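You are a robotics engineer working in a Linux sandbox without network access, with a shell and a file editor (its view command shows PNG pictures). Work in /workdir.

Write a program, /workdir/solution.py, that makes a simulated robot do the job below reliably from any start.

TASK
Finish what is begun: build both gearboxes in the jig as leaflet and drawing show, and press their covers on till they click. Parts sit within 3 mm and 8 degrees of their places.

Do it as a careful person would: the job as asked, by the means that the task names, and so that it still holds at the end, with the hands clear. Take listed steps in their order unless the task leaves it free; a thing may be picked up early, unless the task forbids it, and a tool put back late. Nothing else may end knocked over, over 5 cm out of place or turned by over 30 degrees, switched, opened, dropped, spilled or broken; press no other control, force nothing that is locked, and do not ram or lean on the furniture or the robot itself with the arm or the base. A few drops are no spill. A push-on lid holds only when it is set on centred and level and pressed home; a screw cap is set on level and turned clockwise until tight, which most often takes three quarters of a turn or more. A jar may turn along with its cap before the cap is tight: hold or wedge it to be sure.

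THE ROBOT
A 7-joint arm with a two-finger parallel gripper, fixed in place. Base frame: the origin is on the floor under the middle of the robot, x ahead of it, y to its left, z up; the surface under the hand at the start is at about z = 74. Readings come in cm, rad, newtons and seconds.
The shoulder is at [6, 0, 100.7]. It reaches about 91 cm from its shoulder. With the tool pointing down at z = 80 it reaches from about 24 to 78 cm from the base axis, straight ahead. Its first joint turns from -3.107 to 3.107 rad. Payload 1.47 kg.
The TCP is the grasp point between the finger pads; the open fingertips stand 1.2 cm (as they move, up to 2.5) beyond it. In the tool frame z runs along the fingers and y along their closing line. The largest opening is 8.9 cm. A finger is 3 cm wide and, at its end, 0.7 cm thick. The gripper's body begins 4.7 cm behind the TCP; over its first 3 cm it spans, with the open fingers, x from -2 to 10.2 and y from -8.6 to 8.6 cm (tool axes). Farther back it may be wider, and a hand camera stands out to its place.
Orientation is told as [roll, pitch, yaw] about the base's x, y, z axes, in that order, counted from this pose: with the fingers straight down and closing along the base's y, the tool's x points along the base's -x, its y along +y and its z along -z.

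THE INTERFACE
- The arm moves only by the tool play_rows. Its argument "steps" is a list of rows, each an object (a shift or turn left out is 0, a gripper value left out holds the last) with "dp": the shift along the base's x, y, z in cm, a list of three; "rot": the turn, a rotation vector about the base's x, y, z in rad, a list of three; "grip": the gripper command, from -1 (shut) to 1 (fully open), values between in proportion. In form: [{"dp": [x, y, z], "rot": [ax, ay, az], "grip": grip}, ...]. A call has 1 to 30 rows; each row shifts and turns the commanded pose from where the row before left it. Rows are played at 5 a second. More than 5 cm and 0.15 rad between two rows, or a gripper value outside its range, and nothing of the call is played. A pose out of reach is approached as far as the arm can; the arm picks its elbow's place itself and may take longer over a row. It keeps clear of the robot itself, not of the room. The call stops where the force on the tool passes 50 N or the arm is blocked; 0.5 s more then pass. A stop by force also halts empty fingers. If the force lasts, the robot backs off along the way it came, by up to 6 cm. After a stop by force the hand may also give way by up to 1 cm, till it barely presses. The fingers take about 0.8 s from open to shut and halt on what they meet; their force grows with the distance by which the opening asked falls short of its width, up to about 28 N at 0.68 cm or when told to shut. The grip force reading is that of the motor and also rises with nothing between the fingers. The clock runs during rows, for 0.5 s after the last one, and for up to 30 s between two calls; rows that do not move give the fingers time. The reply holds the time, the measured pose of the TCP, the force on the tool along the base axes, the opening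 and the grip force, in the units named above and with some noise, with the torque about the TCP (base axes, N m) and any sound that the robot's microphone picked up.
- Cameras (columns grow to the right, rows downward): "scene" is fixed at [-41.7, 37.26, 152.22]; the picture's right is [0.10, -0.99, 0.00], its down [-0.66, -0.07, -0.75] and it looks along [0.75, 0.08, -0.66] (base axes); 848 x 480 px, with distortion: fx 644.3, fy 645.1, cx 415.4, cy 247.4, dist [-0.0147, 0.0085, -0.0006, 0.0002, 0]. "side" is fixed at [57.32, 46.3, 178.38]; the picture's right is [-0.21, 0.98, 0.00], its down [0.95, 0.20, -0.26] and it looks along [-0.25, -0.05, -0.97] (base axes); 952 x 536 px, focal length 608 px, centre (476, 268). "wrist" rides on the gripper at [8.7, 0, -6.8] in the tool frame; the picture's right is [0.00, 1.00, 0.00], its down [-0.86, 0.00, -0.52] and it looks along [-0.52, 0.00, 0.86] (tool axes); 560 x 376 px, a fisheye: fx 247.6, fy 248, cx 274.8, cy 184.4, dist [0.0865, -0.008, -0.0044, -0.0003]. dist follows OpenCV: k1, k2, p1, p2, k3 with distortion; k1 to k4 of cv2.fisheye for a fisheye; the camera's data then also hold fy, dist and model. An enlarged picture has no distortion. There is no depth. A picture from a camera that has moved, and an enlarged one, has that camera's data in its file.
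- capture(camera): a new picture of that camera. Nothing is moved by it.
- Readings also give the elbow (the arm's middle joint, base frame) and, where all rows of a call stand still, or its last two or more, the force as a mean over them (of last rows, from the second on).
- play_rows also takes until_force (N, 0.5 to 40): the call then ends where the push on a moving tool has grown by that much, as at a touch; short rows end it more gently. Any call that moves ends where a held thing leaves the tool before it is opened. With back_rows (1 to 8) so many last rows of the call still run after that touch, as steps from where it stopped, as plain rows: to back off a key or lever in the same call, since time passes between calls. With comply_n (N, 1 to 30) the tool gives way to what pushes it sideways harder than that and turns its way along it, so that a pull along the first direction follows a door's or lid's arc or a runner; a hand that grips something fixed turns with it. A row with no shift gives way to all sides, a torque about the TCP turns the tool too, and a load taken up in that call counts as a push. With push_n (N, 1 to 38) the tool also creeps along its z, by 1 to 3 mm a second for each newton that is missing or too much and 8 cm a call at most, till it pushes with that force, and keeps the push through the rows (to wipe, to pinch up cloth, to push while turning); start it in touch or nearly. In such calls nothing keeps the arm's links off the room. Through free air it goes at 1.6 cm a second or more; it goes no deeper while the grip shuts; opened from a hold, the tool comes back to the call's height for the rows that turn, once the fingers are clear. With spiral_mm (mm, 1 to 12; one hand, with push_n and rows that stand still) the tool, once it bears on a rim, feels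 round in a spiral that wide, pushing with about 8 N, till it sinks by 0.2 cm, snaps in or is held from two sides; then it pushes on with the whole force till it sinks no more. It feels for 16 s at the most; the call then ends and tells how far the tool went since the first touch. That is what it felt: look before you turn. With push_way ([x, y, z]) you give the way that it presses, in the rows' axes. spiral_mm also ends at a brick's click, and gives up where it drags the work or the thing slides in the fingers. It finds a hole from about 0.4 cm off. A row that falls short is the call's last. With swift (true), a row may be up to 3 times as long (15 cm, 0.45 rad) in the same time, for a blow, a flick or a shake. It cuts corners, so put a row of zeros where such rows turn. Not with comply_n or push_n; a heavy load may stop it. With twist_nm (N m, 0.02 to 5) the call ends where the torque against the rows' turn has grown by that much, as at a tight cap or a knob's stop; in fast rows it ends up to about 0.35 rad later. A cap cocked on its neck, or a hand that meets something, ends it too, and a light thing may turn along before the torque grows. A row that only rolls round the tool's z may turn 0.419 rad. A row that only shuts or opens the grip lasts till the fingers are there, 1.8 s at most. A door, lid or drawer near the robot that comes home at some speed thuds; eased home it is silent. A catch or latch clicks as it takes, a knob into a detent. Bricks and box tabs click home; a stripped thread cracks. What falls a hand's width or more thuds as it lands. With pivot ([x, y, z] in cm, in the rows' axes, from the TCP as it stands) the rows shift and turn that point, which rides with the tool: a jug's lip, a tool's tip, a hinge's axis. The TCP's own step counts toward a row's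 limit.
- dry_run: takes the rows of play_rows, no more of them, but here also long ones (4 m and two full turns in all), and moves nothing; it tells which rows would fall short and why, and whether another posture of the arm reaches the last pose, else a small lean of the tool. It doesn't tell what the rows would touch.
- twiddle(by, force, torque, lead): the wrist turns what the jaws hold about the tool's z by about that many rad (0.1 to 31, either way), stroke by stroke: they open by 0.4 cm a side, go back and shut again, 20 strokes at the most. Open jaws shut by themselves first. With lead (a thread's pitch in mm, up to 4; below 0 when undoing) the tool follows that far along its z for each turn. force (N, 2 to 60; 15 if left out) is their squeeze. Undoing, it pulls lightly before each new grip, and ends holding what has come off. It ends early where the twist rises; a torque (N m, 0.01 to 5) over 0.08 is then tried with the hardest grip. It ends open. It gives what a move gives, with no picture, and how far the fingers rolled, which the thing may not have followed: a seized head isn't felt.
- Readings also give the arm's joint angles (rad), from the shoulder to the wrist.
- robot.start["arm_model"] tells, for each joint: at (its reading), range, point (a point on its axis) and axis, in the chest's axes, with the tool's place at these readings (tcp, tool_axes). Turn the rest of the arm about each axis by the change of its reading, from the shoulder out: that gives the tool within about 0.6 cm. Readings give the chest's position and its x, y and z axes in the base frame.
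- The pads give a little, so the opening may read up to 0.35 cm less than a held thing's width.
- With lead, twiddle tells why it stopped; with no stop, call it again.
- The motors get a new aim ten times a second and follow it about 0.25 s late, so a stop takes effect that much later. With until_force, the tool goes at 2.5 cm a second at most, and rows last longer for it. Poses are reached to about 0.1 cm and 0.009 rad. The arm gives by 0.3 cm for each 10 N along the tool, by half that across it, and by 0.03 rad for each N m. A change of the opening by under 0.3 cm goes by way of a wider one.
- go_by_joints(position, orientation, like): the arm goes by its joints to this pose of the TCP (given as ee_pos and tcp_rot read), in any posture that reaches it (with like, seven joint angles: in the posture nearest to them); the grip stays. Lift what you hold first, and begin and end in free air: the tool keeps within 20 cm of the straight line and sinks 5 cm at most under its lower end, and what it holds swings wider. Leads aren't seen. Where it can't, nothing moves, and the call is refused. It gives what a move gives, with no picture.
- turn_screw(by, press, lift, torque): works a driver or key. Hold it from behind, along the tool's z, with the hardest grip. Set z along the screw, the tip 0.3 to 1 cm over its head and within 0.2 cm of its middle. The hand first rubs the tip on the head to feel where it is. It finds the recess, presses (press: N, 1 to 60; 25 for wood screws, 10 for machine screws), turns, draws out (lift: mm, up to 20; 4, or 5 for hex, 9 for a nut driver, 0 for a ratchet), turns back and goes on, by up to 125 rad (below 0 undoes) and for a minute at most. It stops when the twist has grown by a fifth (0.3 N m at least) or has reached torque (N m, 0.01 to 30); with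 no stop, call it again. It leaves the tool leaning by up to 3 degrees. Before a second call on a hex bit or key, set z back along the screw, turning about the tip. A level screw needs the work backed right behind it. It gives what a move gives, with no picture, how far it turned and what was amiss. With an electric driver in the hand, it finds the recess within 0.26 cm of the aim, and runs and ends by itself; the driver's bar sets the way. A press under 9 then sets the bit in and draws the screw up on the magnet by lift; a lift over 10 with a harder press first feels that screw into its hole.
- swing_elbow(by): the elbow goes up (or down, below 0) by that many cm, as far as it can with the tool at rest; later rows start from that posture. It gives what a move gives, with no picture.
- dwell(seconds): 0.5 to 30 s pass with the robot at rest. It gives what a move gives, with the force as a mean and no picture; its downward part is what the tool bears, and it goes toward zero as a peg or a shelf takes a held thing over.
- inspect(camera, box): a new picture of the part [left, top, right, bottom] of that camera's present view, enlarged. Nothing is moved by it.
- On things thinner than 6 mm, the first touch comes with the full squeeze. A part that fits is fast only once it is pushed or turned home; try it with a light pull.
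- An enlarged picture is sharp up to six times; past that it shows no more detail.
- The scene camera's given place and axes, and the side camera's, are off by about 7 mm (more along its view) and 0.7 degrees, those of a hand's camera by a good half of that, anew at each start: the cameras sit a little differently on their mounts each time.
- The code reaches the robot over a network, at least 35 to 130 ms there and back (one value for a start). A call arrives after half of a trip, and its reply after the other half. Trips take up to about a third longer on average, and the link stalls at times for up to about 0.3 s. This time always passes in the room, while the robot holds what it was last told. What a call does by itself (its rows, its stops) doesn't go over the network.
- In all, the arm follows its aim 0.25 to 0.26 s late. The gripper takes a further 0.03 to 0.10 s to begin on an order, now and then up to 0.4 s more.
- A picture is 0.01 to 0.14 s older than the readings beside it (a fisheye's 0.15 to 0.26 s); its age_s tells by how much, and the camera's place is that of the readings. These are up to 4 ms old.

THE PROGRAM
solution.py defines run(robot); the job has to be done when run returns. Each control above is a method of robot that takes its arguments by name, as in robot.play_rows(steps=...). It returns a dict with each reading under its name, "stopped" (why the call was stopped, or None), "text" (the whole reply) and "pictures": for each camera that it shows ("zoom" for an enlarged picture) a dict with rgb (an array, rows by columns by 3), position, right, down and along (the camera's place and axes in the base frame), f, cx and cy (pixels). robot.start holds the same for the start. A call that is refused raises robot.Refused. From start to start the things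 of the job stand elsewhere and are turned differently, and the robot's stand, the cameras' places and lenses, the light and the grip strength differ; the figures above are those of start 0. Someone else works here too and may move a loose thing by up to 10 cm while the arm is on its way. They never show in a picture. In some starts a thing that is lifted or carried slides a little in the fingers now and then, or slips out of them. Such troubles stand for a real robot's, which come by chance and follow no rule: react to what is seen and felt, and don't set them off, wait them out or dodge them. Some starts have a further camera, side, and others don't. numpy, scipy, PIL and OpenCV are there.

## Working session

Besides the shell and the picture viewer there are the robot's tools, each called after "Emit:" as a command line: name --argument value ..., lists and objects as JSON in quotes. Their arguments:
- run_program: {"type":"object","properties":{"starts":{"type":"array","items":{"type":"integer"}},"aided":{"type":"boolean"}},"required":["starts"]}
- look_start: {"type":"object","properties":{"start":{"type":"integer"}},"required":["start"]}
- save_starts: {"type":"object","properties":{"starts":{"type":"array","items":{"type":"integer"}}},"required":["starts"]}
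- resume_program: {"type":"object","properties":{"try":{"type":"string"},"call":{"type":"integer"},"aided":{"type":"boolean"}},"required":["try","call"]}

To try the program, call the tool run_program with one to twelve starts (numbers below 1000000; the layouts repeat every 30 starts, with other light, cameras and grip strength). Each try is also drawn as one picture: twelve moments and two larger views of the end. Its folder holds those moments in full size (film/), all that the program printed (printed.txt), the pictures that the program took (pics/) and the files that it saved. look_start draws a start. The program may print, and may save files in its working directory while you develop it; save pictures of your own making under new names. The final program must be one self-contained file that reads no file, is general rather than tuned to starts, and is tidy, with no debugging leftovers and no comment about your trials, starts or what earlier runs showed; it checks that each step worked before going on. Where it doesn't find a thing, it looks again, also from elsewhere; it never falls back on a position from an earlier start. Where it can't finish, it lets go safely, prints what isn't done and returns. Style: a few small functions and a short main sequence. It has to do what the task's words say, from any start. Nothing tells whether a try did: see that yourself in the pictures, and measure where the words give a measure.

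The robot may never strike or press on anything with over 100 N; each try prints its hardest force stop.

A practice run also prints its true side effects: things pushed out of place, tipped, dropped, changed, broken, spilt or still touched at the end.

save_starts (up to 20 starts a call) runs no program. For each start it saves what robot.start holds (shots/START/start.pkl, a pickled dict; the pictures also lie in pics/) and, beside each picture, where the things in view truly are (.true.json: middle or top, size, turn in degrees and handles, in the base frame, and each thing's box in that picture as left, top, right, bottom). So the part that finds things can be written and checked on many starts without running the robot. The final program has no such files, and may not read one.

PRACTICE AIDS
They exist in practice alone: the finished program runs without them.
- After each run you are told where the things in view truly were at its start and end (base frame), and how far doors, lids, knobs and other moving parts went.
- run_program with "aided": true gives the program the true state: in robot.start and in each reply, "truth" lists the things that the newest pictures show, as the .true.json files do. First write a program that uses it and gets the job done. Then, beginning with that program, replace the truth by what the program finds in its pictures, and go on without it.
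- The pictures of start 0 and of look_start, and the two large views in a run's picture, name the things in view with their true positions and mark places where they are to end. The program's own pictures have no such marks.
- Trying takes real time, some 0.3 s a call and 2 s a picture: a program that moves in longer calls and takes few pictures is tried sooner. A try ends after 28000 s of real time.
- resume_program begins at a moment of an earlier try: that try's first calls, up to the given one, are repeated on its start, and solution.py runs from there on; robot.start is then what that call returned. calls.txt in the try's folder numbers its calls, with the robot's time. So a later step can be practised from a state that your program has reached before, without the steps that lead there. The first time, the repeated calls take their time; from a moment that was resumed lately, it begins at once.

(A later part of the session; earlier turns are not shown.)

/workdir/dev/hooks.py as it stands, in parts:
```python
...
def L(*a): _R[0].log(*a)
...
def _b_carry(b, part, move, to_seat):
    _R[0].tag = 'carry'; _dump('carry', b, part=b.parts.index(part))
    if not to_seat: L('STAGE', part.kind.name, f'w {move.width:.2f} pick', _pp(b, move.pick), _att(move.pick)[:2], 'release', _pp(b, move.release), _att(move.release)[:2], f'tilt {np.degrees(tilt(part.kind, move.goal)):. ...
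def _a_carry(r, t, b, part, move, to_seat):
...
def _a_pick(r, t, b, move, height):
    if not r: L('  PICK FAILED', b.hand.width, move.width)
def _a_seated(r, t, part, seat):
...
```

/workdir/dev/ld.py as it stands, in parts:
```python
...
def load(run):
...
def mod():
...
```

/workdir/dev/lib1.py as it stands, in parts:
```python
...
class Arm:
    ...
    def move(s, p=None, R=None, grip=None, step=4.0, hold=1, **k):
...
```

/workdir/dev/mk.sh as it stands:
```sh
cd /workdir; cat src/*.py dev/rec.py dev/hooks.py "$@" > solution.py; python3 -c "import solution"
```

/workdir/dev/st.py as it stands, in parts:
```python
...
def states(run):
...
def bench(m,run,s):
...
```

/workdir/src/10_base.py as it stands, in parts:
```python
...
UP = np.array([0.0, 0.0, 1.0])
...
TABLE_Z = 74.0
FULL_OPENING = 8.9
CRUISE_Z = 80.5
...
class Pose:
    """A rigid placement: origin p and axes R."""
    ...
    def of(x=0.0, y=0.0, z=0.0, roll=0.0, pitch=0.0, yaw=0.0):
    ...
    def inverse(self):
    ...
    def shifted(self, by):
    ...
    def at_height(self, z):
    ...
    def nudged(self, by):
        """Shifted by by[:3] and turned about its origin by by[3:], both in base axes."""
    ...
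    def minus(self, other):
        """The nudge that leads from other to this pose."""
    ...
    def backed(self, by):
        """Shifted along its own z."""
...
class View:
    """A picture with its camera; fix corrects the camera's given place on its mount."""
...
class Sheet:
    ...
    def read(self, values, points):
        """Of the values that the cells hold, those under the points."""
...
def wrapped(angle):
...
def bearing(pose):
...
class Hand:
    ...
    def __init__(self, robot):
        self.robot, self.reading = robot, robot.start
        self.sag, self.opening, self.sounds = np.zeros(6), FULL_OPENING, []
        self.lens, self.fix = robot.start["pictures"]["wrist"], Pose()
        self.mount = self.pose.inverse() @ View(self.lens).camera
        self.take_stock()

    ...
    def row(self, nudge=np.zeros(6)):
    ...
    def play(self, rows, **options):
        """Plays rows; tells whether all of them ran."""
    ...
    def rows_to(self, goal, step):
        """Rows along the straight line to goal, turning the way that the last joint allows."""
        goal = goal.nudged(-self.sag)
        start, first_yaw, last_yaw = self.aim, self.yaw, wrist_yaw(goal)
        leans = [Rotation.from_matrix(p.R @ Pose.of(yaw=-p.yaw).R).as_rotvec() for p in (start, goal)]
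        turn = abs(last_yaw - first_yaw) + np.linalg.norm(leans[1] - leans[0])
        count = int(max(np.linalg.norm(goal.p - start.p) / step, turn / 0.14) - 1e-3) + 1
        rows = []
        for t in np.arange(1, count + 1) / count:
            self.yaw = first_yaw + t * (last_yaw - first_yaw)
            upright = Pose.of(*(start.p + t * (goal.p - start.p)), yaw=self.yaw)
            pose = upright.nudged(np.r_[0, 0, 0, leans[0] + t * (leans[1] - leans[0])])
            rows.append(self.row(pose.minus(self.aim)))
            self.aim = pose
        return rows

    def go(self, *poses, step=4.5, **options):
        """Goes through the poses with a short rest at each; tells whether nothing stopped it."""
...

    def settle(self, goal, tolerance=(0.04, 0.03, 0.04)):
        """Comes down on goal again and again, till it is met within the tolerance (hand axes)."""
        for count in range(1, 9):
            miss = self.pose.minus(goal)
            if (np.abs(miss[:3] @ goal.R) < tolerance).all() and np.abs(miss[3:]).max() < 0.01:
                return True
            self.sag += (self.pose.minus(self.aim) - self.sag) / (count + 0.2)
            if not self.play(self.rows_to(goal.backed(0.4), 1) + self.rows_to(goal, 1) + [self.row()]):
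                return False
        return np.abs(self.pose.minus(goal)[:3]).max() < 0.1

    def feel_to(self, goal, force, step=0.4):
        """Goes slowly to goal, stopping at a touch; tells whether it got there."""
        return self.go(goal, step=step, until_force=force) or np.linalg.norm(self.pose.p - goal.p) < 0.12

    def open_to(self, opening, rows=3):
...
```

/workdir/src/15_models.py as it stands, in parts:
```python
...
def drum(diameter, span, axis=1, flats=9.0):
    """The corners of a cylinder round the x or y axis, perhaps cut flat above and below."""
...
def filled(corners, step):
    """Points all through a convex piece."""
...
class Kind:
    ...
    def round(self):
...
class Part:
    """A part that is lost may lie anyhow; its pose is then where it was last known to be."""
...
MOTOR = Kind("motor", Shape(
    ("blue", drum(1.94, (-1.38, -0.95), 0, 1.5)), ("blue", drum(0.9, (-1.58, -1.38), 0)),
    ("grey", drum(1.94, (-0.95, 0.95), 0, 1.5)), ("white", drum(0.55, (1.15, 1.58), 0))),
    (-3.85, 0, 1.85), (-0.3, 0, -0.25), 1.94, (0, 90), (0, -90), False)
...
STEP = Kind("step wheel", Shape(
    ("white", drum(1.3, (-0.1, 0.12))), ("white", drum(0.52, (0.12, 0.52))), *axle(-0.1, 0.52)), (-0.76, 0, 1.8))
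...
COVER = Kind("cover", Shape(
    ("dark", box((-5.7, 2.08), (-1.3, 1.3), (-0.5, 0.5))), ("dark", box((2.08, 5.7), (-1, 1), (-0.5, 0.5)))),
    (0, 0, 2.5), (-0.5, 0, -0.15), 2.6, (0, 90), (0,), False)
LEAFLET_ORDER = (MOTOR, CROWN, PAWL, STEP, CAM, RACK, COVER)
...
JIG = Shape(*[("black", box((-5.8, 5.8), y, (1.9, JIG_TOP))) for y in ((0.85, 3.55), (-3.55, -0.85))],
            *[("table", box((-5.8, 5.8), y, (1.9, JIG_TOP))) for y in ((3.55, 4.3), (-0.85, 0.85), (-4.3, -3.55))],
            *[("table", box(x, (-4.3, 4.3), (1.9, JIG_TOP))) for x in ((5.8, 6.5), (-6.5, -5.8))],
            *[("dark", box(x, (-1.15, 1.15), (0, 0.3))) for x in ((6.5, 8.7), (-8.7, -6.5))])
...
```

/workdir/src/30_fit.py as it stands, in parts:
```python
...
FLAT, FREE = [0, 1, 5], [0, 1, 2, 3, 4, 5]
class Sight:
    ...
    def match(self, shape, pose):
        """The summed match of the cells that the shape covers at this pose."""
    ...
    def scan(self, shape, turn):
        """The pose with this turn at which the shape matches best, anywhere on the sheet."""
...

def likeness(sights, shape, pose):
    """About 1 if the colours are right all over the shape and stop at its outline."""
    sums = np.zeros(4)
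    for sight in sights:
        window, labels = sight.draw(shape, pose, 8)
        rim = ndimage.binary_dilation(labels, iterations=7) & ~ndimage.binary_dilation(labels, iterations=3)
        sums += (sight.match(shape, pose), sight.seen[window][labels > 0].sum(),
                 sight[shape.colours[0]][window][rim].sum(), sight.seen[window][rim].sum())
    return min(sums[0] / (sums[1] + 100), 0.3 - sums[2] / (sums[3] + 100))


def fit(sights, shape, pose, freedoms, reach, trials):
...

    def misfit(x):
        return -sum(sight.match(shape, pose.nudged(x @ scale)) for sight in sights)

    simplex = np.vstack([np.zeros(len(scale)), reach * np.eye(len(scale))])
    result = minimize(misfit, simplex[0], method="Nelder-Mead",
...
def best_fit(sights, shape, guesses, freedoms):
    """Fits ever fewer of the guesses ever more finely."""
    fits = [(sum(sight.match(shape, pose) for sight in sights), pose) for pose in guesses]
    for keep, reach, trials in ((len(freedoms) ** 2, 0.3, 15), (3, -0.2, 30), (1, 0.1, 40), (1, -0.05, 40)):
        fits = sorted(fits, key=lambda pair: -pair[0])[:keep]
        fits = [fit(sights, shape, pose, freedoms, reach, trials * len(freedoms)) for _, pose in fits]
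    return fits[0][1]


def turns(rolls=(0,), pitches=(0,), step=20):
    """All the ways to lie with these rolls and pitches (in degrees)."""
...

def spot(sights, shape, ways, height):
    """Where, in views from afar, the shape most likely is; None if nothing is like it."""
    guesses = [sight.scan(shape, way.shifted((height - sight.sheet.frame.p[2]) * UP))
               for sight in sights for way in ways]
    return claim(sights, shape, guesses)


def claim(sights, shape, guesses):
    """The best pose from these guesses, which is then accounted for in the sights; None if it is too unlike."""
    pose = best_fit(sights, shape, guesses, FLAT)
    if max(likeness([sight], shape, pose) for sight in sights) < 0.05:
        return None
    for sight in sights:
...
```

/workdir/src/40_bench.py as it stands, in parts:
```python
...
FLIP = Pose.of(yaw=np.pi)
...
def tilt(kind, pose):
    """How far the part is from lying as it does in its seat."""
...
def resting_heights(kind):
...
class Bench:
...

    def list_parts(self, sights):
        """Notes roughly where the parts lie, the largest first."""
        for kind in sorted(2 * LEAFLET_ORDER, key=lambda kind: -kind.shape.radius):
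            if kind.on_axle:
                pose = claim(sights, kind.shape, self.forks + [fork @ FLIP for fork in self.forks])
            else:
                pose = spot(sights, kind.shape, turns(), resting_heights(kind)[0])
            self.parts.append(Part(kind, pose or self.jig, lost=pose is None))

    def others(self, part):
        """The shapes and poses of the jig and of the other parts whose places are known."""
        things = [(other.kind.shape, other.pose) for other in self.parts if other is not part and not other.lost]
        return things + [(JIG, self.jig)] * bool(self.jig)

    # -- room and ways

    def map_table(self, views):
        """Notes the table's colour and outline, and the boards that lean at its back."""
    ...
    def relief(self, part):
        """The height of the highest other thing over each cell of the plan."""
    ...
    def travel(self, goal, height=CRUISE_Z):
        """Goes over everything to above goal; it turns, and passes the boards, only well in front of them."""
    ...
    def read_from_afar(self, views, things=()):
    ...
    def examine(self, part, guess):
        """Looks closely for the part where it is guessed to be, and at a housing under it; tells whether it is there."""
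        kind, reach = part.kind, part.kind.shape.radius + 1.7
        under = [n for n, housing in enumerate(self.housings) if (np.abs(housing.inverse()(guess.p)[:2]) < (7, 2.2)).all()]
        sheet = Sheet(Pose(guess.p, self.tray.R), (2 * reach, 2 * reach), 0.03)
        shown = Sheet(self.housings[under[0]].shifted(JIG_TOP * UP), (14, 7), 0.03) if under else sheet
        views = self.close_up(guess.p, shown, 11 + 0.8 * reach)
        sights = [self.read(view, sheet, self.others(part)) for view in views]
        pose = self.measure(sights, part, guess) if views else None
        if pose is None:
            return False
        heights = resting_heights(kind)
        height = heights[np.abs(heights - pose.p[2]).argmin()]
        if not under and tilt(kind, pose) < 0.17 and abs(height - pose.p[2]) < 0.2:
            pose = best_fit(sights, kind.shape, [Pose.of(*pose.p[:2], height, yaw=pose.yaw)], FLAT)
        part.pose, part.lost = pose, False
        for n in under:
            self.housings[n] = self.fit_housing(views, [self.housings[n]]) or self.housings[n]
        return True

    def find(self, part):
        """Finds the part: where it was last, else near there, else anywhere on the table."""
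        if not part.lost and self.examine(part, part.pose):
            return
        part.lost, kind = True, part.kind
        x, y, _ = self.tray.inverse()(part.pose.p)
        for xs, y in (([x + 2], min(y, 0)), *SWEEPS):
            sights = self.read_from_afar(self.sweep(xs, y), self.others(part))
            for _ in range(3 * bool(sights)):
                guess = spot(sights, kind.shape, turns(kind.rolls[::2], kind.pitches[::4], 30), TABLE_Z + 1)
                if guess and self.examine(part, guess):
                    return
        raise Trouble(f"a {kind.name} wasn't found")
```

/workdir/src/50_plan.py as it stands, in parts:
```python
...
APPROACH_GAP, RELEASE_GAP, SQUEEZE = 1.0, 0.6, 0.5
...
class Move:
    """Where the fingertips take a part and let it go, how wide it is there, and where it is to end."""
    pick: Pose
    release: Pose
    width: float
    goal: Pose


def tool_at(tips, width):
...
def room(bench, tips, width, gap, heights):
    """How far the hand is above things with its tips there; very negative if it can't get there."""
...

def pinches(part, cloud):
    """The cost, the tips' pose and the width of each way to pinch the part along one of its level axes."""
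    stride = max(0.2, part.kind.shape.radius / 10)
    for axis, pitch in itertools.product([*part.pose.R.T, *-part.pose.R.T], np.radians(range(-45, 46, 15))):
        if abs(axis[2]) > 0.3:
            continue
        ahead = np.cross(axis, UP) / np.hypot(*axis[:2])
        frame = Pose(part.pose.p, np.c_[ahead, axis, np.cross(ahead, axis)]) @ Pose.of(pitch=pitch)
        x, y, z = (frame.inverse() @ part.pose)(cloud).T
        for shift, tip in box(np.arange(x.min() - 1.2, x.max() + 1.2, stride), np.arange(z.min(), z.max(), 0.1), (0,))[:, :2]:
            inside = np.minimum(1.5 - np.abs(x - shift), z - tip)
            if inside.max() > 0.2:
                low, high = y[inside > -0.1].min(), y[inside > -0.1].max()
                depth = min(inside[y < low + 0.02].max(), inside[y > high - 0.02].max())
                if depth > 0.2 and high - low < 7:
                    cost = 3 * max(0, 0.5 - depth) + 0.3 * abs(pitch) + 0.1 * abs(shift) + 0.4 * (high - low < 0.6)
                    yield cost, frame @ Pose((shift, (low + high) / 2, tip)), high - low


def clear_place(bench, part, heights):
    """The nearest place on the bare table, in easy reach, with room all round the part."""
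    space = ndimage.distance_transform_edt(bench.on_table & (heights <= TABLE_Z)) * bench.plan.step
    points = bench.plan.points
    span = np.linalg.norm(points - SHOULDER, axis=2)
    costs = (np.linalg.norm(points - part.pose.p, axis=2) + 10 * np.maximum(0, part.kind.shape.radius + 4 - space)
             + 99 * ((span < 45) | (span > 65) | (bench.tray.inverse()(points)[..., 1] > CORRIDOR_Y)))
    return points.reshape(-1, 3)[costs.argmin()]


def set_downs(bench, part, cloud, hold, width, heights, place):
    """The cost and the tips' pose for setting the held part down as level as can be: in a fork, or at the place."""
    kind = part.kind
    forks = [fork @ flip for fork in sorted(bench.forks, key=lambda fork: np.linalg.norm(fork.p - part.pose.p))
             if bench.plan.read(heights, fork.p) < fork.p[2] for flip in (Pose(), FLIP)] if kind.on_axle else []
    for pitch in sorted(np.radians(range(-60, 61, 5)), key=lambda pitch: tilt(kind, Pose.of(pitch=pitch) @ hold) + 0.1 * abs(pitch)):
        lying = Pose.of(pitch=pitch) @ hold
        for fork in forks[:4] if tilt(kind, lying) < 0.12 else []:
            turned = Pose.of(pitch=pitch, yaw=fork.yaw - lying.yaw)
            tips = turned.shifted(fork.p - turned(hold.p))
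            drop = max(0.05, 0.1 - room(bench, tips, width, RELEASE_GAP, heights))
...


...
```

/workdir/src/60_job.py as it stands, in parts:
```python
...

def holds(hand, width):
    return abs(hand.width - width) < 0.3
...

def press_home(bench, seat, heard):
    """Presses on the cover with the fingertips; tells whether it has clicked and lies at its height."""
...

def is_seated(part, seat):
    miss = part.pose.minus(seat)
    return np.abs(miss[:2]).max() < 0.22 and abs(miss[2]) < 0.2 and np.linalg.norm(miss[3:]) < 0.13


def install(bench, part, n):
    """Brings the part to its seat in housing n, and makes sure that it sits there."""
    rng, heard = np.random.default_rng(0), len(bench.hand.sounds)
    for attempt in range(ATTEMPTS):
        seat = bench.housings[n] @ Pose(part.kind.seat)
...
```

View /workdir/v/a.jpg

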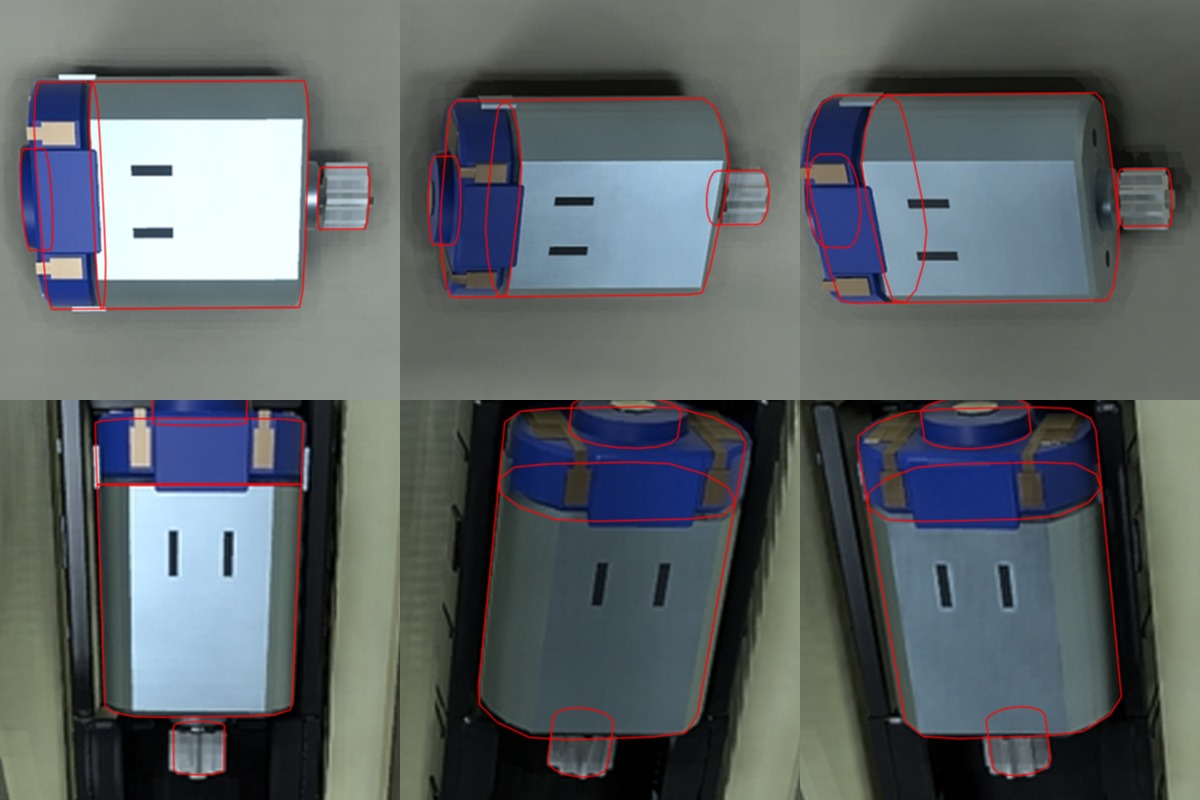

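```bash
cd /workdir && python3 - <<'EOF'
import re
def sub(path, old, new, count=1):
    s=open(path).read(); assert old in s, (path, old); open(path,'w').write(s.replace(old,new,count))
B='src/10_base.py'
sub(B,"self.sag, self.opening, self.sounds = np.zeros(6), FULL_OPENING, []","self.opening, self.sounds = FULL_OPENING, []")
sub(B,"        goal = goal.nudged(-self.sag)\n","")
s=open(B).read(); a=s.index("    def settle("); b=s.index("    def feel_to(")
s=s[:a]+'''    def settle(self, goal, tolerance):
        """Comes down on goal again and again, till it is met within the tolerance (hand axes)."""
        for count in range(30):
            miss = self.pose.minus(goal)
            if (np.abs(miss[:3] @ goal.R) < np.multiply(tolerance, 1 + count / 20)).all():
                return True
            self.aim = self.aim.nudged(miss / (count + 2))
            if not self.play(self.rows_to(goal.backed(0.2), 1) + self.rows_to(goal, 1) + [self.row()] * 2):
                break
        return False

'''+s[b:]
open(B,'w').write(s)

M='src/15_models.py'
sub(M,'''    ("blue", drum(1.94, (-1.38, -0.95), 0, 1.5)), ("blue", drum(0.9, (-1.58, -1.38), 0)),
    ("grey", drum(1.94, (-0.95, 0.95), 0, 1.5)), ("white", drum(0.55, (1.15, 1.58), 0))),''',
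'''    ("blue", drum(2, (-1.5, -1), 0, 1.54)), ("blue", drum(0.9, (-1.68, -1.5), 0)),
    ("grey", drum(2, (-1, 1), 0, 1.54)), ("white", drum(0.55, (1.18, 1.62), 0))),''')

F='src/30_fit.py'
sub(F,'''    def misfit(x):
        return -sum(sight.match(shape, pose.nudged(x @ scale)) for sight in sights)
''','''    def misfit(x):
        trial = pose.nudged(x @ scale)
        return -match(sights, shape, trial) if -0.5 < trial.p[2] - TABLE_Z < 4.5 else 1e9
''')
sub(F,'''def likeness(sights''','''def match(sights, shape, pose):
    return sum(sight.match(shape, pose) for sight in sights)


def likeness(sights''')
sub(F,"fits = [(sum(sight.match(shape, pose) for sight in sights), pose) for pose in guesses]","fits = [(match(sights, shape, pose), pose) for pose in guesses]")
s=open(F).read(); a=s.index("def spot(")
s=s[:a]+'''def spot(sights, shape, ways, height):
    """Where, in views from afar, the shape most likely is; None if nothing is like it."""
    guesses = [sight.scan(shape, way.shifted((height - sight.sheet.frame.p[2]) * UP))
               for sight in sights if sight[shape.colours[0]].max() > 0 for way in ways]
    pose = best_fit(sights, shape, guesses, FLAT) if guesses else None
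    return pose if pose and max(likeness([sight], shape, pose) for sight in sights) > 0.05 else None


def account_for(sights, shape, pose):
    for sight in sights:
        sight.account_for(shape, pose)
'''
open(F,'w').write(s)

N='src/40_bench.py'
s=open(N).read(); a=s.index("    def list_parts("); b=s.index("    def others(")
s=s[:a]+'''    def list_parts(self, sights):
        """Notes roughly where the parts lie, the largest first; each wheel gets the fork that is most like it."""
        account_for(sights, JIG, self.jig)
        forks = list(self.forks)
        for kind in sorted(2 * LEAFLET_ORDER, key=lambda kind: (kind is STEP, -kind.shape.radius)):
            if kind.on_axle:
                fork, flip = max(itertools.product(forks, (Pose(), FLIP)),
                                 key=lambda way: match(sights, kind.shape, way[0] @ way[1]))
                forks.remove(fork)
                pose = fork @ flip
            else:
                pose = spot(sights, kind.shape, turns(), resting_heights(kind)[0])
            if pose:
                account_for(sights, kind.shape, pose)
            self.parts.append(Part(kind, pose or self.jig, lost=pose is None))

'''+s[b:]
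a=s.index("        heights = resting_heights(kind)\n        height ="); b=s.index("        part.pose, part.lost = pose, False")
s=s[:a]+'''        if not under:
            level = best_fit(sights, kind.shape, [Pose.of(*pose.p[:2], z, yaw=pose.yaw) for z in resting_heights(kind)], FLAT)
            pose = level if match(sights, kind.shape, level) > 0.93 * match(sights, kind.shape, pose) else pose
'''+s[b:]
s=s.replace('''                if guess and self.examine(part, guess):
                    return
''','''                if guess is None:
                    break
                if self.examine(part, guess):
                    return
                account_for(sights, kind.shape, guess)
''')
open(N,'w').write(s)

P='src/50_plan.py'
sub(P,'''    """Where the fingertips take a part and let it go, how wide it is there, and where it is to end."""
    pick: Pose
    release: Pose
    width: float
    goal: Pose
''','''    """Where the fingertips take a part and let it go, how wide it is there, and where it is to end."""
    pick: Pose
    release: Pose
    width: float
    goal: Pose
    rough: bool = False    # the part may turn in the fingers as they shut
''')
s=open(P).read(); a=s.index("def pinches("); b=s.index("def clear_place(")
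s=s[:a]+'''def pinches(part, cloud, axes, pitches):
    """The cost, the tips' pose and the width of each way to pinch the part along one of these axes."""
    stride = max(0.2, part.kind.shape.radius / 10)
    for axis, pitch in itertools.product(axes, np.radians(pitches)):
        ahead = np.cross(axis, UP) / np.hypot(*axis[:2])
        frame = Pose(part.pose.p, np.c_[ahead, axis, np.cross(ahead, axis)]) @ Pose.of(pitch=pitch)
        x, y, z = (frame.inverse() @ part.pose)(cloud).T
        for shift, tip in itertools.product(np.arange(x.min() - 1.2, x.max() + 1.2, stride), np.arange(z.min(), z.max(), 0.1)):
            inside = np.minimum(1.5 - np.abs(x - shift), z - tip)
            if inside.max() > 0.2:
                low, high = y[inside > -0.1].min(), y[inside > -0.1].max()
                depth = min(inside[y < low + 0.02].max(), inside[y > high - 0.02].max())
                if depth > 0.2 and high - low < 7:
                    cost = 3 * max(0, 0.5 - depth) + 0.3 * abs(pitch) + 0.1 * abs(shift) + 0.4 * (high - low < 0.6)
                    yield cost, frame @ Pose((shift, (low + high) / 2, tip)), high - low


'''+s[b:]
a=s.index("def set_downs(")
s=s[:a]+'''def set_downs(bench, part, cloud, hold, width, heights, place, forks):
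    """The cost and the tips' pose for setting the held part down as level as can be: in a fork, or at the place."""
    kind = part.kind
    for pitch in sorted(np.radians(range(-60, 61, 5)), key=lambda pitch: tilt(kind, Pose.of(pitch=pitch) @ hold) + 0.1 * abs(pitch)):
        lying = Pose.of(pitch=pitch) @ hold
        for fork in forks if tilt(kind, lying) < 0.12 else []:
            turned = Pose.of(pitch=pitch, yaw=fork.yaw - lying.yaw)
            tips = turned.shifted(fork.p - turned(hold.p))
            drop = max(0.05, 0.1 - room(bench, tips, width, RELEASE_GAP, heights))
            if drop < 0.4:
                yield drop + 0.3 * abs(pitch), tips.shifted(drop * UP)
                return
        for yaw in ((part.pose @ hold.inverse()).yaw, bearing(Pose(place)) - np.pi):
            turned = Pose.of(pitch=pitch, yaw=yaw)
            tips = turned.shifted(place - turned(hold.p) * (1, 1, 0) - (lying(cloud)[:, 2].min() - 0.05) * UP)
            drop = max(0, 0.1 - room(bench, tips, width, RELEASE_GAP, heights))
            if drop < 0.6:
                yield 2 * kind.on_axle + 2 * tilt(kind, lying) + drop + 0.3 * abs(pitch), tips.shifted(drop * UP)
                return


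def staging_move(bench, part, chance):
    """The best move that brings an awkward part to where, and nearer to how, its usual grip needs it."""
    shape, heights = part.kind.shape, bench.relief(part)
    cloud = np.vstack([filled(piece, shape.radius / 12) for piece in shape.pieces])
    place, best = clear_place(bench, part, heights), (np.inf, None)
    forks = [fork @ flip for fork in sorted(bench.forks, key=lambda fork: np.linalg.norm(fork.p - part.pose.p))
             if part.kind.on_axle and bench.plan.read(heights, fork.p) < fork.p[2] for flip in (Pose(), FLIP)]
    own_axes = [axis for axis in (*part.pose.R.T, *-part.pose.R.T) if abs(axis[2]) < 0.3]
    any_axes = [(bench.tray @ way).R[:, 1] for way in turns(step=15)]
    for rough, axes, pitches in ((False, own_axes, range(-45, 46, 15)), (True, any_axes, (0, -25, 25))):
        ways = [(cost + chance(), *rest) for cost, *rest in pinches(part, cloud, axes, pitches)]
        for cost, pick, width in sorted(ways, key=lambda way: way[0]):
            if cost < best[0] and room(bench, pick, width, APPROACH_GAP, heights) > 0.05:
                hold = pick.inverse() @ part.pose
                for extra, release in set_downs(bench, part, cloud, hold, width, heights, place, forks[:4 * (not rough)]):
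                    if cost + extra < best[0]:
                        best = (cost + extra, Move(pick, release, width, release @ hold, rough))
        if best[1]:
            return best[1]
    return None
'''
open(P,'w').write(s)

J='src/60_job.py'
s=open(J).read(); a=s.index("def holds("); b=s.index("def press_home(")
s=s[:a]+'''def holds(hand, move):
    return max(0.1, 0 if move.rough else move.width - 0.35) < hand.width < move.width + 0.3


def withdraw(hand, opening):
    """Opens, and draws the fingers straight out."""
    hand.open_to(opening)
    hand.go(hand.aim.backed(1.5), step=0.6)


def pick(bench, move, height):
    """Grips the part; gives the tool's pose for letting it go, or None if the fingers didn't close on it."""
    hand, grasp = bench.hand, tool_at(move.pick, move.width)
    hand.opening = move.width + APPROACH_GAP
    if bench.travel(grasp.backed(2.2), height) and hand.go(grasp.backed(2.2)) and hand.feel_to(grasp, 6):
        hand.settle(grasp, (0.1, 0.06, 0.05))
        miss = (grasp.inverse() @ hand.pose).p
        hand.open_to(0.0 if move.rough else max(0.0, move.width - SQUEEZE), rows=5)
        if holds(hand, move):
            return tool_at(move.release, move.width) @ Pose.of(x=miss[0])
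    withdraw(hand, move.width + APPROACH_GAP)
    return None


def carry(bench, part, move, to_seat):
    """Makes the move, and notes where the part should now be."""
    hand, height = bench.hand, CRUISE_Z + (0 if to_seat else part.kind.shape.radius / 2)
    release = pick(bench, move, height)
    if release is None:
        return
    arrived = (hand.go(hand.aim.shifted(1.2 * UP), step=0.5) and bench.travel(release, height)
               and hand.go(release.shifted(1.2 * UP)))
    if arrived and holds(hand, move):
        above = release.shifted(0.8 * UP * (part.kind is COVER or not to_seat))
        if hand.feel_to(above, 5):
            hand.settle(above, (0.025, 0.03, 0.05) if part.kind.on_axle else (0.05, 0.04, 0.06))
        if above.p[2] > release.p[2]:
            hand.feel_to(release, 5, step=0.15)
    part.pose = move.goal
    if np.linalg.norm((hand.pose.p - release.p)[:2]) > 0.5:
        part.pose, part.lost = hand.pose, True
        if holds(hand, move):
            hand.feel_to(hand.aim.at_height(TABLE_Z + 2.7), 4)
    hand.open_to(move.width + RELEASE_GAP)
    if to_seat and part.kind.on_axle and not part.lost and abs(hand.pose.p[2] - release.p[2]) < 0.15:
        hand.open_to(move.width - 0.2)
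    withdraw(hand, move.width + RELEASE_GAP)


'''+s[b:]
a=s.index("def is_seated("); b=s.index("def install(")
s=s[:a]+'''def is_seated(part, seat):
    """Whether both ends of the part, or of its axle, are down where they belong."""
    on_axle, lying = part.kind.on_axle, seat.inverse() @ part.pose
    ends = np.outer((1, -1), (0, 1.1, 0) if on_axle else (1.5, 0, 0))
    return ((np.abs(lying(ends) - ends) < (0.25, 0.25, 0.17 if on_axle else 0.22)).all()
            and np.linalg.norm(lying.minus(Pose())[3:]) < (0.14 if on_axle else 0.3))


'''+s[b:]
open(J,'w').write(s)
H='dev/hooks.py'
sub(H,"if not r: L('  PICK FAILED'","if r is None: L('  PICK FAILED'")
sub(H,"""f'w {move.width:.2f} pick'""","""'ROUGH' * move.rough, f'w {move.width:.2f} pick'""")
EOF
cat > dev/t_list.py <<'EOF'
import sys,time; sys.path.insert(0,'/workdir/dev')
from st import *
m=mod()
for run in sys.argv[1:]:
    R=load(run); S=states(run); s=S[0]; b=bench(m,run,s); b.parts=[]
    n0=S[0]['n']; V=[m.View(r['pic'],b.fix) for r in R if 'file' in r and r['tag']=='sweep' and r['n']<=n0]
    t=time.time(); sights=b.read_from_afar(V); j=m.spot(sights,m.JIG,m.turns(step=15)[:12],74); print('jig',j.minus(b.jig),round(time.time()-t)); t=time.time()
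    b.list_parts(sights); print(round(time.time()-t),' | '.join(f"{p.kind.name[:4]} {'LOST' if p.lost else np.round(b.jig.inverse()(p.pose.p)[:2], 1)} {np.degrees(m.wrapped(p.pose.yaw-b.jig.yaw)):.0f}" for p in b.parts))
EOF
python3 dev/t_list.py runs/015_start2 && python3 -m cProfile -s tottime dev/t_list.py runs/015_start2 | head -25
```

```text
jig [0. 0. 0. 0. 0. 0.] 6
18 cove [ 15.8 -12.9] 62 | cove [26.6 -9.1] -66 | rack [-7.1 -9.1] -118 | rack [-0.  8.] 146 | moto [-11.   -4.1] 4 | moto [ -8.9 -16.9] 26 | stop [-23.6   1.2] -0 | stop [-23.6   6.2] -0 | crow [-28.    6.2] -0 | cam  [-14.8   6.2] -0 | crow [-28.    1.2] -0 | cam  [-14.8   1.2] -0 | step [-19.2   1.2] -0 | step [-19.2   6.2] -0
jig [0. 0. 0. 0. 0. 0.] 6
21 cove [ 15.8 -12.9] 62 | cove [26.6 -9.1] -66 | rack [-7.1 -9.1] -118 | rack [-0.  8.] 146 | moto [-11.   -4.1] 4 | moto [ -8.9 -16.9] 26 | stop [-23.6   1.2] -0 | stop [-23.6   6.2] -0 | crow [-28.    6.2] -0 | cam  [-14.8   6.2] -0 | crow [-28.    1.2] -0 | cam  [-14.8   1.2] -0 | step [-19.2   1.2] -0 | step [-19.2   6.2] -0
         5388845 function calls (5330817 primitive calls) in 28.565 seconds

   Ordered by: internal time

   ncalls  tottime  percall  cumtime  percall filename:lineno(function)
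     1188    9.107    0.008    9.107    0.008 {filter2D}
    41008    3.351    0.000   11.194    0.000 all.py:497(draw)
   294835    2.592    0.000    2.592    0.000 {method 'reduce' of 'numpy.ufunc' objects}
   206464    1.818    0.000    3.935    0.000 all.py:521(<genexpr>)
    83940    0.978    0.000    1.030    0.000 all.py:43(__call__)
   167988    0.736    0.000    1.964    0.000 all.py:490(__getitem__)
    41008    0.718    0.000    1.416    0.000 _shape_base_impl.py:749(array_split)
   169080    0.648    0.000    0.648    0.000 {convexHull}
    41016    0.566    0.000    0.566    0.000 all.py:112(cells)
    82308    0.549    0.000    0.549    0.000 _methods.py:98(_clip)
   169080    0.541    0.000    0.541    0.000 {fillConvexPoly}
    41018    0.428    0.000    0.748    0.000 _linalg.py:2623(norm)
   340160    0.367    0.000    1.517    0.000 fromnumeric.py:51(_wrapfunc)
45860/5636    0.350    0.000   24.965    0.004 {built-in method builtins.sum}
    42002    0.319    0.000    0.319    0.000 {built-in method numpy.zeros}
    82308    0.275    0.000    1.073    0.000 fromnumeric.py:2241(clip)
     4502    0.247    0.000    0.261    0.000 all.py:58(nudged)
   123101    0.247    0.000    0.247    0.000 {method 'astype' of 'numpy.ndarray' objects}
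```

```bash
cd /workdir && bash dev/mk.sh
```

```text
(no output)
```

Emit:
run_program --starts '[2,0]' --aided true

```text
start 2: the program ran to its end; ended at 837 s after 475 calls; force stops 0; side effects: none; picture: runs/017_start2/film.png
truly, at the start (base frame, cm): housing half middle [43.0, 37.2, 75.4], turned -45.0 degrees; can motor middle [23.2, 30.1, 74.8], turned -24.0 degrees; crown wheel middle [26.0, 59.7, 75.6], turned -45.0 degrees; stop pawl middle [29.1, 56.6, 75.5], turned -45.0 degrees; step wheel middle [32.2, 53.5, 75.6], turned -45.0 degrees; cam wheel middle [35.3, 50.4, 75.6], turned -45.0 degrees; slide rack middle [47.0, 41.3, 74.3], turned 100.0 degrees; housing half middle [39.9, 34.1, 75.4], turned -45.0 degrees; can motor middle [30.8, 40.5, 74.8], turned -40.0 degrees; crown wheel middle [22.4, 56.2, 75.6], turned -45.0 degrees; stop pawl middle [25.5, 53.1, 75.5], turned -45.0 degrees; step wheel middle [28.6, 50.0, 75.6], turned -45.0 degrees; cam wheel middle [31.8, 46.9, 75.6], turned -45.0 degrees; slide rack middle [29.9, 34.3, 74.3], turned -164.0 degrees; housing cover middle [53.8, 10.4, 74.5], turned -111.0 degrees; housing cover middle [43.5, 15.4, 74.5], turned 16.0 degrees
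truly, at the end (base frame, cm): housing half middle [42.9, 37.2, 75.4], turned -45.0 degrees; can motor middle [40.1, 39.9, 75.9], turned -44.0 degrees; crown wheel middle [38.7, 35.3, 75.8], turned -45.0 degrees; stop pawl middle [40.0, 34.0, 76.0], turned -45.0 degrees; step wheel middle [32.2, 53.5, 75.6], turned -45.0 degrees; cam wheel middle [35.3, 50.4, 75.6], turned -45.0 degrees; slide rack middle [47.0, 41.3, 74.3], turned 100.0 degrees; housing half middle [39.9, 34.1, 75.4], turned -45.0 degrees; can motor middle [37.1, 36.9, 75.9], turned -45.0 degrees; crown wheel middle [41.7, 38.4, 75.8], turned -45.0 degrees; stop pawl middle [25.5, 53.1, 75.5], turned -45.0 degrees; step wheel middle [28.6, 50.0, 75.6], turned -45.0 degrees; cam wheel middle [31.8, 46.9, 75.6], turned -45.0 degrees; slide rack middle [29.9, 34.3, 74.3], turned -164.0 degrees; housing cover middle [53.8, 10.4, 74.5], turned -111.0 degrees; housing cover middle [43.5, 15.4, 74.5], turned 16.0 degrees
Stopped, as a stop pawl couldn't be brought to its seat. Not done: stop pawl 1, stop pawl 2, step wheel 1, step wheel 2, cam wheel 1, cam wheel 2, rack 1, rack 2, cover 1, cover 2

start 0: the program ran to its end; ended at 756 s after 446 calls; force stops 0; side effects: none; picture: runs/017_start0/film.png
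truly, at the start (base frame, cm): housing half middle [36.0, 37.2, 75.4], turned -45.0 degrees; can motor middle [13.8, 33.8, 74.8], turned 77.0 degrees; crown wheel middle [18.9, 59.7, 75.6], turned -45.0 degrees; stop pawl middle [22.0, 56.6, 75.5], turned -45.0 degrees; step wheel middle [25.1, 53.5, 75.6], turned -45.0 degrees; cam wheel middle [28.2, 50.4, 75.6], turned -45.0 degrees; slide rack middle [20.3, 36.7, 74.3], turned -49.0 degrees; housing half middle [32.8, 34.1, 75.4], turned -45.0 degrees; can motor middle [39.3, 17.6, 74.8], turned -145.0 degrees; crown wheel middle [15.4, 56.2, 75.6], turned -45.0 degrees; stop pawl middle [18.5, 53.1, 75.5], turned -45.0 degrees; step wheel middle [21.6, 50.0, 75.6], turned -45.0 degrees; cam wheel middle [24.7, 46.9, 75.6], turned -45.0 degrees; slide rack middle [37.4, 44.1, 74.3], turned -121.0 degrees; housing cover middle [26.6, 26.8, 74.5], turned -8.0 degrees; housing cover middle [44.6, 6.4, 74.5], turned -58.0 degrees
truly, at the end (base frame, cm): housing half middle [35.9, 37.2, 75.4], turned -44.0 degrees; can motor middle [30.2, 36.7, 75.9], turned -47.0 degrees; crown wheel middle [18.9, 59.8, 75.6], turned -45.0 degrees; stop pawl middle [22.0, 56.6, 75.5], turned -45.0 degrees; step wheel middle [25.1, 53.5, 75.6], turned -45.0 degrees; cam wheel middle [28.2, 50.4, 75.6], turned -45.0 degrees; slide rack middle [20.3, 36.7, 74.3], turned -49.0 degrees; housing half middle [32.8, 34.0, 75.4], turned -45.0 degrees; can motor middle [33.2, 40.0, 75.9], turned -44.0 degrees; crown wheel middle [15.4, 56.2, 75.6], turned -45.0 degrees; stop pawl middle [18.5, 53.1, 75.5], turned -45.0 degrees; step wheel middle [21.6, 50.0, 75.6], turned -45.0 degrees; cam wheel middle [24.7, 46.9, 75.6], turned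 -45.0 degrees; slide rack middle [37.4, 44.1, 74.3], turned -121.0 degrees; housing cover middle [26.6, 26.8, 74.5], turned -8.0 degrees; housing cover middle [44.6, 6.4, 74.5], turned -58.0 degrees
Stopped, as a crown wheel couldn't be brought to its seat. Not done: crown wheel 1, crown wheel 2, stop pawl 1, stop pawl 2, step wheel 1, step wheel 2, cam wheel 1, cam wheel 2, rack 1, rack 2, cover 1, cover 2
```

```bash
cd /workdir; ls runs | tail -2; for r in $(ls -d runs/* | tail -2); do echo $r; cat $r/printed.txt; cut -c1-170 $r/log.txt | grep -v "  housing"; done
```

```text
017_start0
017_start2
runs/017_start0
Stopped, as a crown wheel couldn't be brought to its seat. Not done: crown wheel 1, crown wheel 2, stop pawl 1, stop pawl 2, step wheel 1, step wheel 2, cam wheel 1, cam wheel 2, rack 1, rack 2, cover 1, cover 2
[30 42s] sweep [-9 12 33 54] -7
[64 90s] parts 25s cove [ 27.8 -13.5] | cove [  1.  -11.8] | rack [-3.6  8.3] | rack [-10.6  -9.2] | moto [16.4 -9.2] | moto [-13.2 -15.9] | stop [-23.5   1.1] | stop [-2
[64 90s] install motor 0
[73 125s]   measure motor [16.33 -9.21  0.7 ] y-100 tilt 4 like 0.79 1s err [ 0.08 -0.04 -0.1 ] dy -0 t0
[80 143s]    # stopped in row 15: the held thing left the tool; the commanded pose is now the measured one  [] [32.81, 31.71, 80.54] 1.46
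[83 147s]   DROPPED motor [ 1.69 -3.78  6.54] y-30
[83 147s] SWEEP [25.] -7
[87 152s]   EXAMINE lost motor [ 9.15 -6.71  1.  ] y-69
[96 163s]   measure motor [ 9.27 -6.76  0.76] y-65 tilt 3 like 0.75 8s err [ 0.01 -0.07 -0.04] dy -0 t0
[121 208s]   measure motor [-3.9   2.18  1.88] y1 tilt 4 like 0.52 1s err [-0.01 -0.19 -0.02] dy -0 t6
[121 208s]   seated motor [0.1  0.02 0.03] [-1.  4.  0.]
[121 208s] install motor 1
[130 220s]   measure motor [-13.18 -15.86   0.76] y122 tilt 4 like 0.75 1s err [ 0.05 -0.12 -0.04] dy -0 t0
[152 256s]   measure motor [-3.74 -2.18  1.74] y-2 tilt 3 like 0.59 1s err [-0.06 -0.09 -0.16] dy 0 t0
[152 256s]   seated motor [-0.01  0.01 -0.11] [ 0.  3. -1.]
[152 256s] install crown wheel 0
[161 270s]   measure crown wheel [-27.96   6.13   1.63] y-0 tilt 4 like 0.56 1s err [-0.02 -0.06  0.03] dy -0 t90
[161 270s] STAGE crown wheel  w 1.40 pick [-27.97   6.06   0.9 ] y90 [0. 0.] release [-27.94   6.03   0.95] y90 [0. 0.] tilt 0
[183 311s]   unwind [1.306, 0.077, 0.082, 2.155, -0.01, 0.909, -0.962]
[192 323s]   measure crown wheel [-27.95   6.1    1.58] y1 tilt 5 like 0.60 1s err [-0.02 -0.09 -0.02] dy -0 t90
[192 323s] STAGE crown wheel  w 1.40 pick [-27.95   6.01   1.1 ] y91 [0. 0.] release [-27.94   6.03   1.15] y90 [0. 0.] tilt 0
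[219 370s]   measure crown wheel [-27.93   6.06   1.61] y0 tilt 3 like 0.58 1s err [ 0.   -0.13  0.01] dy 0 t90
[219 370s] STAGE crown wheel  w 1.40 pick [-27.94   5.96   0.9 ] y90 [0. 0.] release [-27.94   6.03   0.95] y90 [0. 0.] tilt 0
[250 420s]   measure crown wheel [-27.88   6.2    1.64] y0 tilt 2 like 0.59 1s err [-0.02 -0.06  0.04] dy 0 t90
[250 420s] STAGE crown wheel  w 1.40 pick [-27.88   6.3    1.1 ] y90 [0. 0.] release [-27.94   6.23   1.15] y90 [0. 0.] tilt 0
[274 462s]   measure crown wheel [-27.94   6.02   1.6 ] y0 tilt 3 like 0.59 1s err [ 0.06 -0.1  -0.  ] dy 0 t90
[274 462s] STAGE crown wheel  w 1.40 pick [-27.93   5.94   1.  ] y90 [0. 0.] release [-27.94   6.03   1.05] y90 [0. 0.] tilt 0
[307 518s]   measure crown wheel [-27.97   6.05   1.61] y-0 tilt 3 like 0.57 1s err [ 0.03 -0.07  0.01] dy -0 t90
[307 518s] STAGE crown wheel  w 1.40 pick [-27.98   5.55   0.9 ] y90 [0. 0.] release [-27.94   5.63   0.95] y90 [0. 0.] tilt 0
[339 571s]   measure crown wheel [-27.97   6.12   1.61] y-0 tilt 2 like 0.59 1s err [-0.04 -0.07  0.01] dy -0 t90
[339 571s] STAGE crown wheel  w 1.40 pick [-27.97   6.23   0.9 ] y90 [0. 0.] release [-27.94   6.23   0.95] y90 [0. 0.] tilt 0
[365 617s]   measure crown wheel [-27.94   6.1    1.64] y0 tilt 1 like 0.58 1s err [-0.01 -0.09  0.04] dy 0 t90
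[365 617s] STAGE crown wheel  w 1.40 pick [-27.94   6.01   0.9 ] y90 [0. 0.] release [-27.94   6.03   0.95] y90 [0. 0.] tilt 0
[398 672s]   measure crown wheel [-27.95   6.14   1.58] y1 tilt 4 like 0.57 1s err [-0.01 -0.05 -0.02] dy -0 t90
[398 672s] STAGE crown wheel  w 1.40 pick [-27.96   6.45   1.1 ] y90 [0. 0.] release [-27.94   6.43   1.15] y90 [0. 0.] tilt 0
[425 719s]   measure crown wheel [-27.91   6.08   1.59] y0 tilt 3 like 0.57 1s err [ 0.02 -0.11 -0.01] dy 0 t90
[425 719s] STAGE crown wheel  w 1.40 pick [-27.9   6.    1. ] y90 [0. 0.] release [-27.94   6.03   1.05] y90 [0. 0.] tilt 0
[446 756s] end 93
runs/017_start2
Stopped, as a stop pawl couldn't be brought to its seat. Not done: stop pawl 1, stop pawl 2, step wheel 1, step wheel 2, cam wheel 1, cam wheel 2, rack 1, rack 2, cover 1, cover 2
[30 44s] sweep [-9 12 33 54] -7
[64 94s] parts 26s cove [-15.9  12.9] | cove [-26.7   9.1] | rack [7.  9.2] | rack [-0. -8.] | moto [11.   4.1] | moto [ 8.8 16.9] | stop [23.5 -6.1] | stop [23.5 -1.1] |
[64 94s] install motor 0
[73 130s]   measure motor [10.9   4.11  0.77] y-176 tilt 2 like 0.65 1s err [ 0.08  0.02 -0.03] dy -1 t0
[73 130s] STAGE motor  w 3.30 pick [10.94  4.11  0.1 ] y94 [0. 0.] release [13.63  7.81  0.15] y94 [0. 0.] tilt 0
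[96 167s]   measure motor [13.7  7.8  0.8] y-175 tilt 9 like 0.55 1s err [ 0.06  0.03 -0.  ] dy 1 t0
[117 199s]   measure motor [3.82 2.14 1.85] y-180 tilt 1 like 0.53 1s err [ 0.   -0.03 -0.05] dy -0 t6
[117 199s]   seated motor [ 0.06 -0.   -0.  ] [-0.  1. -0.]
[117 199s] install motor 1
[126 212s]   measure motor [ 8.88 16.83  0.76] y-160 tilt 57 like 0.70 9s err [ 0.07  0.02 -0.04] dy -1 t0
[149 254s]   measure motor [ 3.75 -2.27  1.85] y-180 tilt 0 like 0.55 1s err [ 0.07 -0.04 -0.05] dy 1 t0
[149 254s]   seated motor [ 0.14 -0.01  0.  ] [ 0. -0. -0.]
[149 254s] install crown wheel 0
[158 267s]   measure crown wheel [27.88 -6.07  1.58] y-180 tilt 1 like 0.66 1s err [ 0.08 -0.   -0.02] dy 0 t90
[186 306s]   measure crown wheel [1.69 2.1  1.98] y173 tilt 7 like 0.75 1s err [ 0.06  0.01 -0.02] dy -0 t97
[186 306s]   NOT SEATED crown wheel [0.05 0.03 0.18] [-7.  0. -7.]
[186 306s] STAGE crown wheel  w 0.26 pick [0.93 1.67 2.31] y-7 [7. 0.] release [27.21 -6.55  2.05] y0 [0. 0.] tilt 0
[217 357s]   measure crown wheel [27.94 -6.15  1.61] y-180 tilt 1 like 0.62 1s err [ 0.07 -0.02  0.01] dy -0 t90
[241 396s]   measure crown wheel [1.58 2.17 1.86] y179 tilt 1 like 0.70 1s err [0.02 0.01 0.06] dy -1 t90
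[241 396s]   seated crown wheel [ 0.15 -0.05  0.06] [-1.  0. -1.]
[241 396s] install crown wheel 1
[250 408s]   measure crown wheel [27.9  -1.07  1.57] y-180 tilt 0 like 0.65 1s err [ 0.04 -0.03 -0.03] dy 0 t90
[277 445s]   measure crown wheel [ 1.81 -2.28  2.12] y180 tilt 1 like 0.72 8s err [0.04 0.02 0.02] dy -0 t90
[277 445s]   NOT SEATED crown wheel [-0.06 -0.03  0.32] [-1.  0. -0.]
[277 445s] STAGE crown wheel  w 0.26 pick [ 0.71 -2.75  2.51] y-0 [ 1. -0.] release [26.81 -1.55  2.05] y0 [0. 0.] tilt 0
[284 472s]   PICK FAILED 1.29 0.2600000000000002
[293 481s]   measure crown wheel [ 1.88 -2.2   2.09] y-180 tilt 0 like 0.69 1s err [ 0.1  -0.04 -0.01] dy 0 t90
[293 481s]   NOT SEATED crown wheel [-0.13 -0.03  0.29] [ 0. -0. -0.]
[293 481s] STAGE crown wheel  w 0.26 pick [ 0.98 -2.67  2.49] y0 [-0.  0.] release [27.01 -1.55  2.05] y0 [0. 0.] tilt 0
[301 498s]   PICK FAILED 1.28 0.26
[310 507s]   measure crown wheel [ 1.86 -2.15  2.14] y-180 tilt 0 like 0.71 1s err [ 0.01 -0.07  0.04] dy 0 t90
[310 507s]   NOT SEATED crown wheel [-0.1  -0.05  0.34] [-0. -0.  0.]
[310 507s] STAGE crown wheel  w 0.26 pick [ 1.65 -2.62  2.5 ] y-180 [-0. 15.] release [27.8  -1.55  2.06] y-180 [0. 0.] tilt 0
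[339 555s]   measure crown wheel [27.81 -1.08  1.52] y180 tilt 1 like 0.63 1s err [ 0.02  0.03 -0.08] dy -0 t90
[368 596s]   measure crown wheel [ 1.66 -2.17  1.87] y180 tilt 1 like 0.69 1s err [ 0.03 -0.02  0.07] dy -0 t90
[368 596s]   seated crown wheel [0.13 0.   0.07] [-1.  0. -0.]
[368 596s] install stop pawl 0
[377 608s]   measure stop pawl [23.51 -6.08  1.67] y-180 tilt 1 like 0.75 1s err [ 0.09 -0.01  0.17] dy 0 t90
[386 624s]    # stopped in row 4: the force on the tool changed by as much as was asked; the commanded pose now lies on the row's line, as far along as the tool got  [] [
[402 643s]   measure stop pawl [-0.18  2.16  2.17] y-180 tilt 1 like 0.71 21s err [0.1  0.01 0.17] dy 0 t90
[402 643s]   NOT SEATED stop pawl [-0.06 -0.04  0.37] [1. 1. 0.]
[402 643s] NO MOVE stop pawl
[411 681s]   measure stop pawl [-0.18  2.14  2.19] y-180 tilt 1 like 0.69 1s err [ 0.11 -0.01  0.19] dy 0 t90
[411 681s]   NOT SEATED stop pawl [-0.07 -0.03  0.39] [ 1.  0. -0.]
[411 681s] NO MOVE stop pawl
[420 701s]   measure stop pawl [-0.17  2.14  2.2 ] y-180 tilt 2 like 0.69 1s err [ 0.11 -0.01  0.2 ] dy 0 t90
[420 701s]   NOT SEATED stop pawl [-0.06  0.    0.4 ] [1. 2. 0.]
[420 701s] NO MOVE stop pawl
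[429 722s]   measure stop pawl [-0.19  2.14  2.14] y-180 tilt 1 like 0.70 1s err [ 0.09 -0.01  0.14] dy -0 t90
[429 722s]   NOT SEATED stop pawl [-0.08 -0.03  0.34] [ 1.  1. -0.]
[429 722s] NO MOVE stop pawl
[438 742s]   measure stop pawl [-0.18  2.14  2.18] y-180 tilt 1 like 0.69 1s err [ 0.1  -0.01  0.18] dy 0 t90
[438 742s]   NOT SEATED stop pawl [-0.06 -0.03  0.38] [0. 1. 0.]
[438 742s] NO MOVE stop pawl
[447 763s]   measure stop pawl [-0.18  2.14  2.18] y-180 tilt 0 like 0.72 1s err [ 0.11 -0.01  0.18] dy 0 t90
[447 763s]   NOT SEATED stop pawl [-0.05 -0.03  0.38] [ 0.  0. -0.]
[447 763s] NO MOVE stop pawl
[456 783s]   measure stop pawl [-0.19  2.14  2.14] y-180 tilt 1 like 0.69 1s err [ 0.09 -0.01  0.14] dy 0 t90
[456 783s]   NOT SEATED stop pawl [-0.08 -0.    0.34] [-0.  1.  0.]
[456 783s] NO MOVE stop pawl
[465 803s]   measure stop pawl [-0.19  2.14  2.12] y-180 tilt 1 like 0.72 1s err [ 0.1  -0.01  0.12] dy 0 t90
[465 803s]   NOT SEATED stop pawl [-0.05 -0.    0.32] [-1. -0.  0.]
[465 803s] NO MOVE stop pawl
[474 824s]   measure stop pawl [-0.18  2.14  2.13] y180 tilt 2 like 0.68 1s err [ 0.1  -0.01  0.13] dy -1 t90
[474 824s]   NOT SEATED stop pawl [-0.07 -0.02  0.33] [-2. -1. -1.]
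[474 824s] NO MOVE stop pawl
[475 837s] end 225
```

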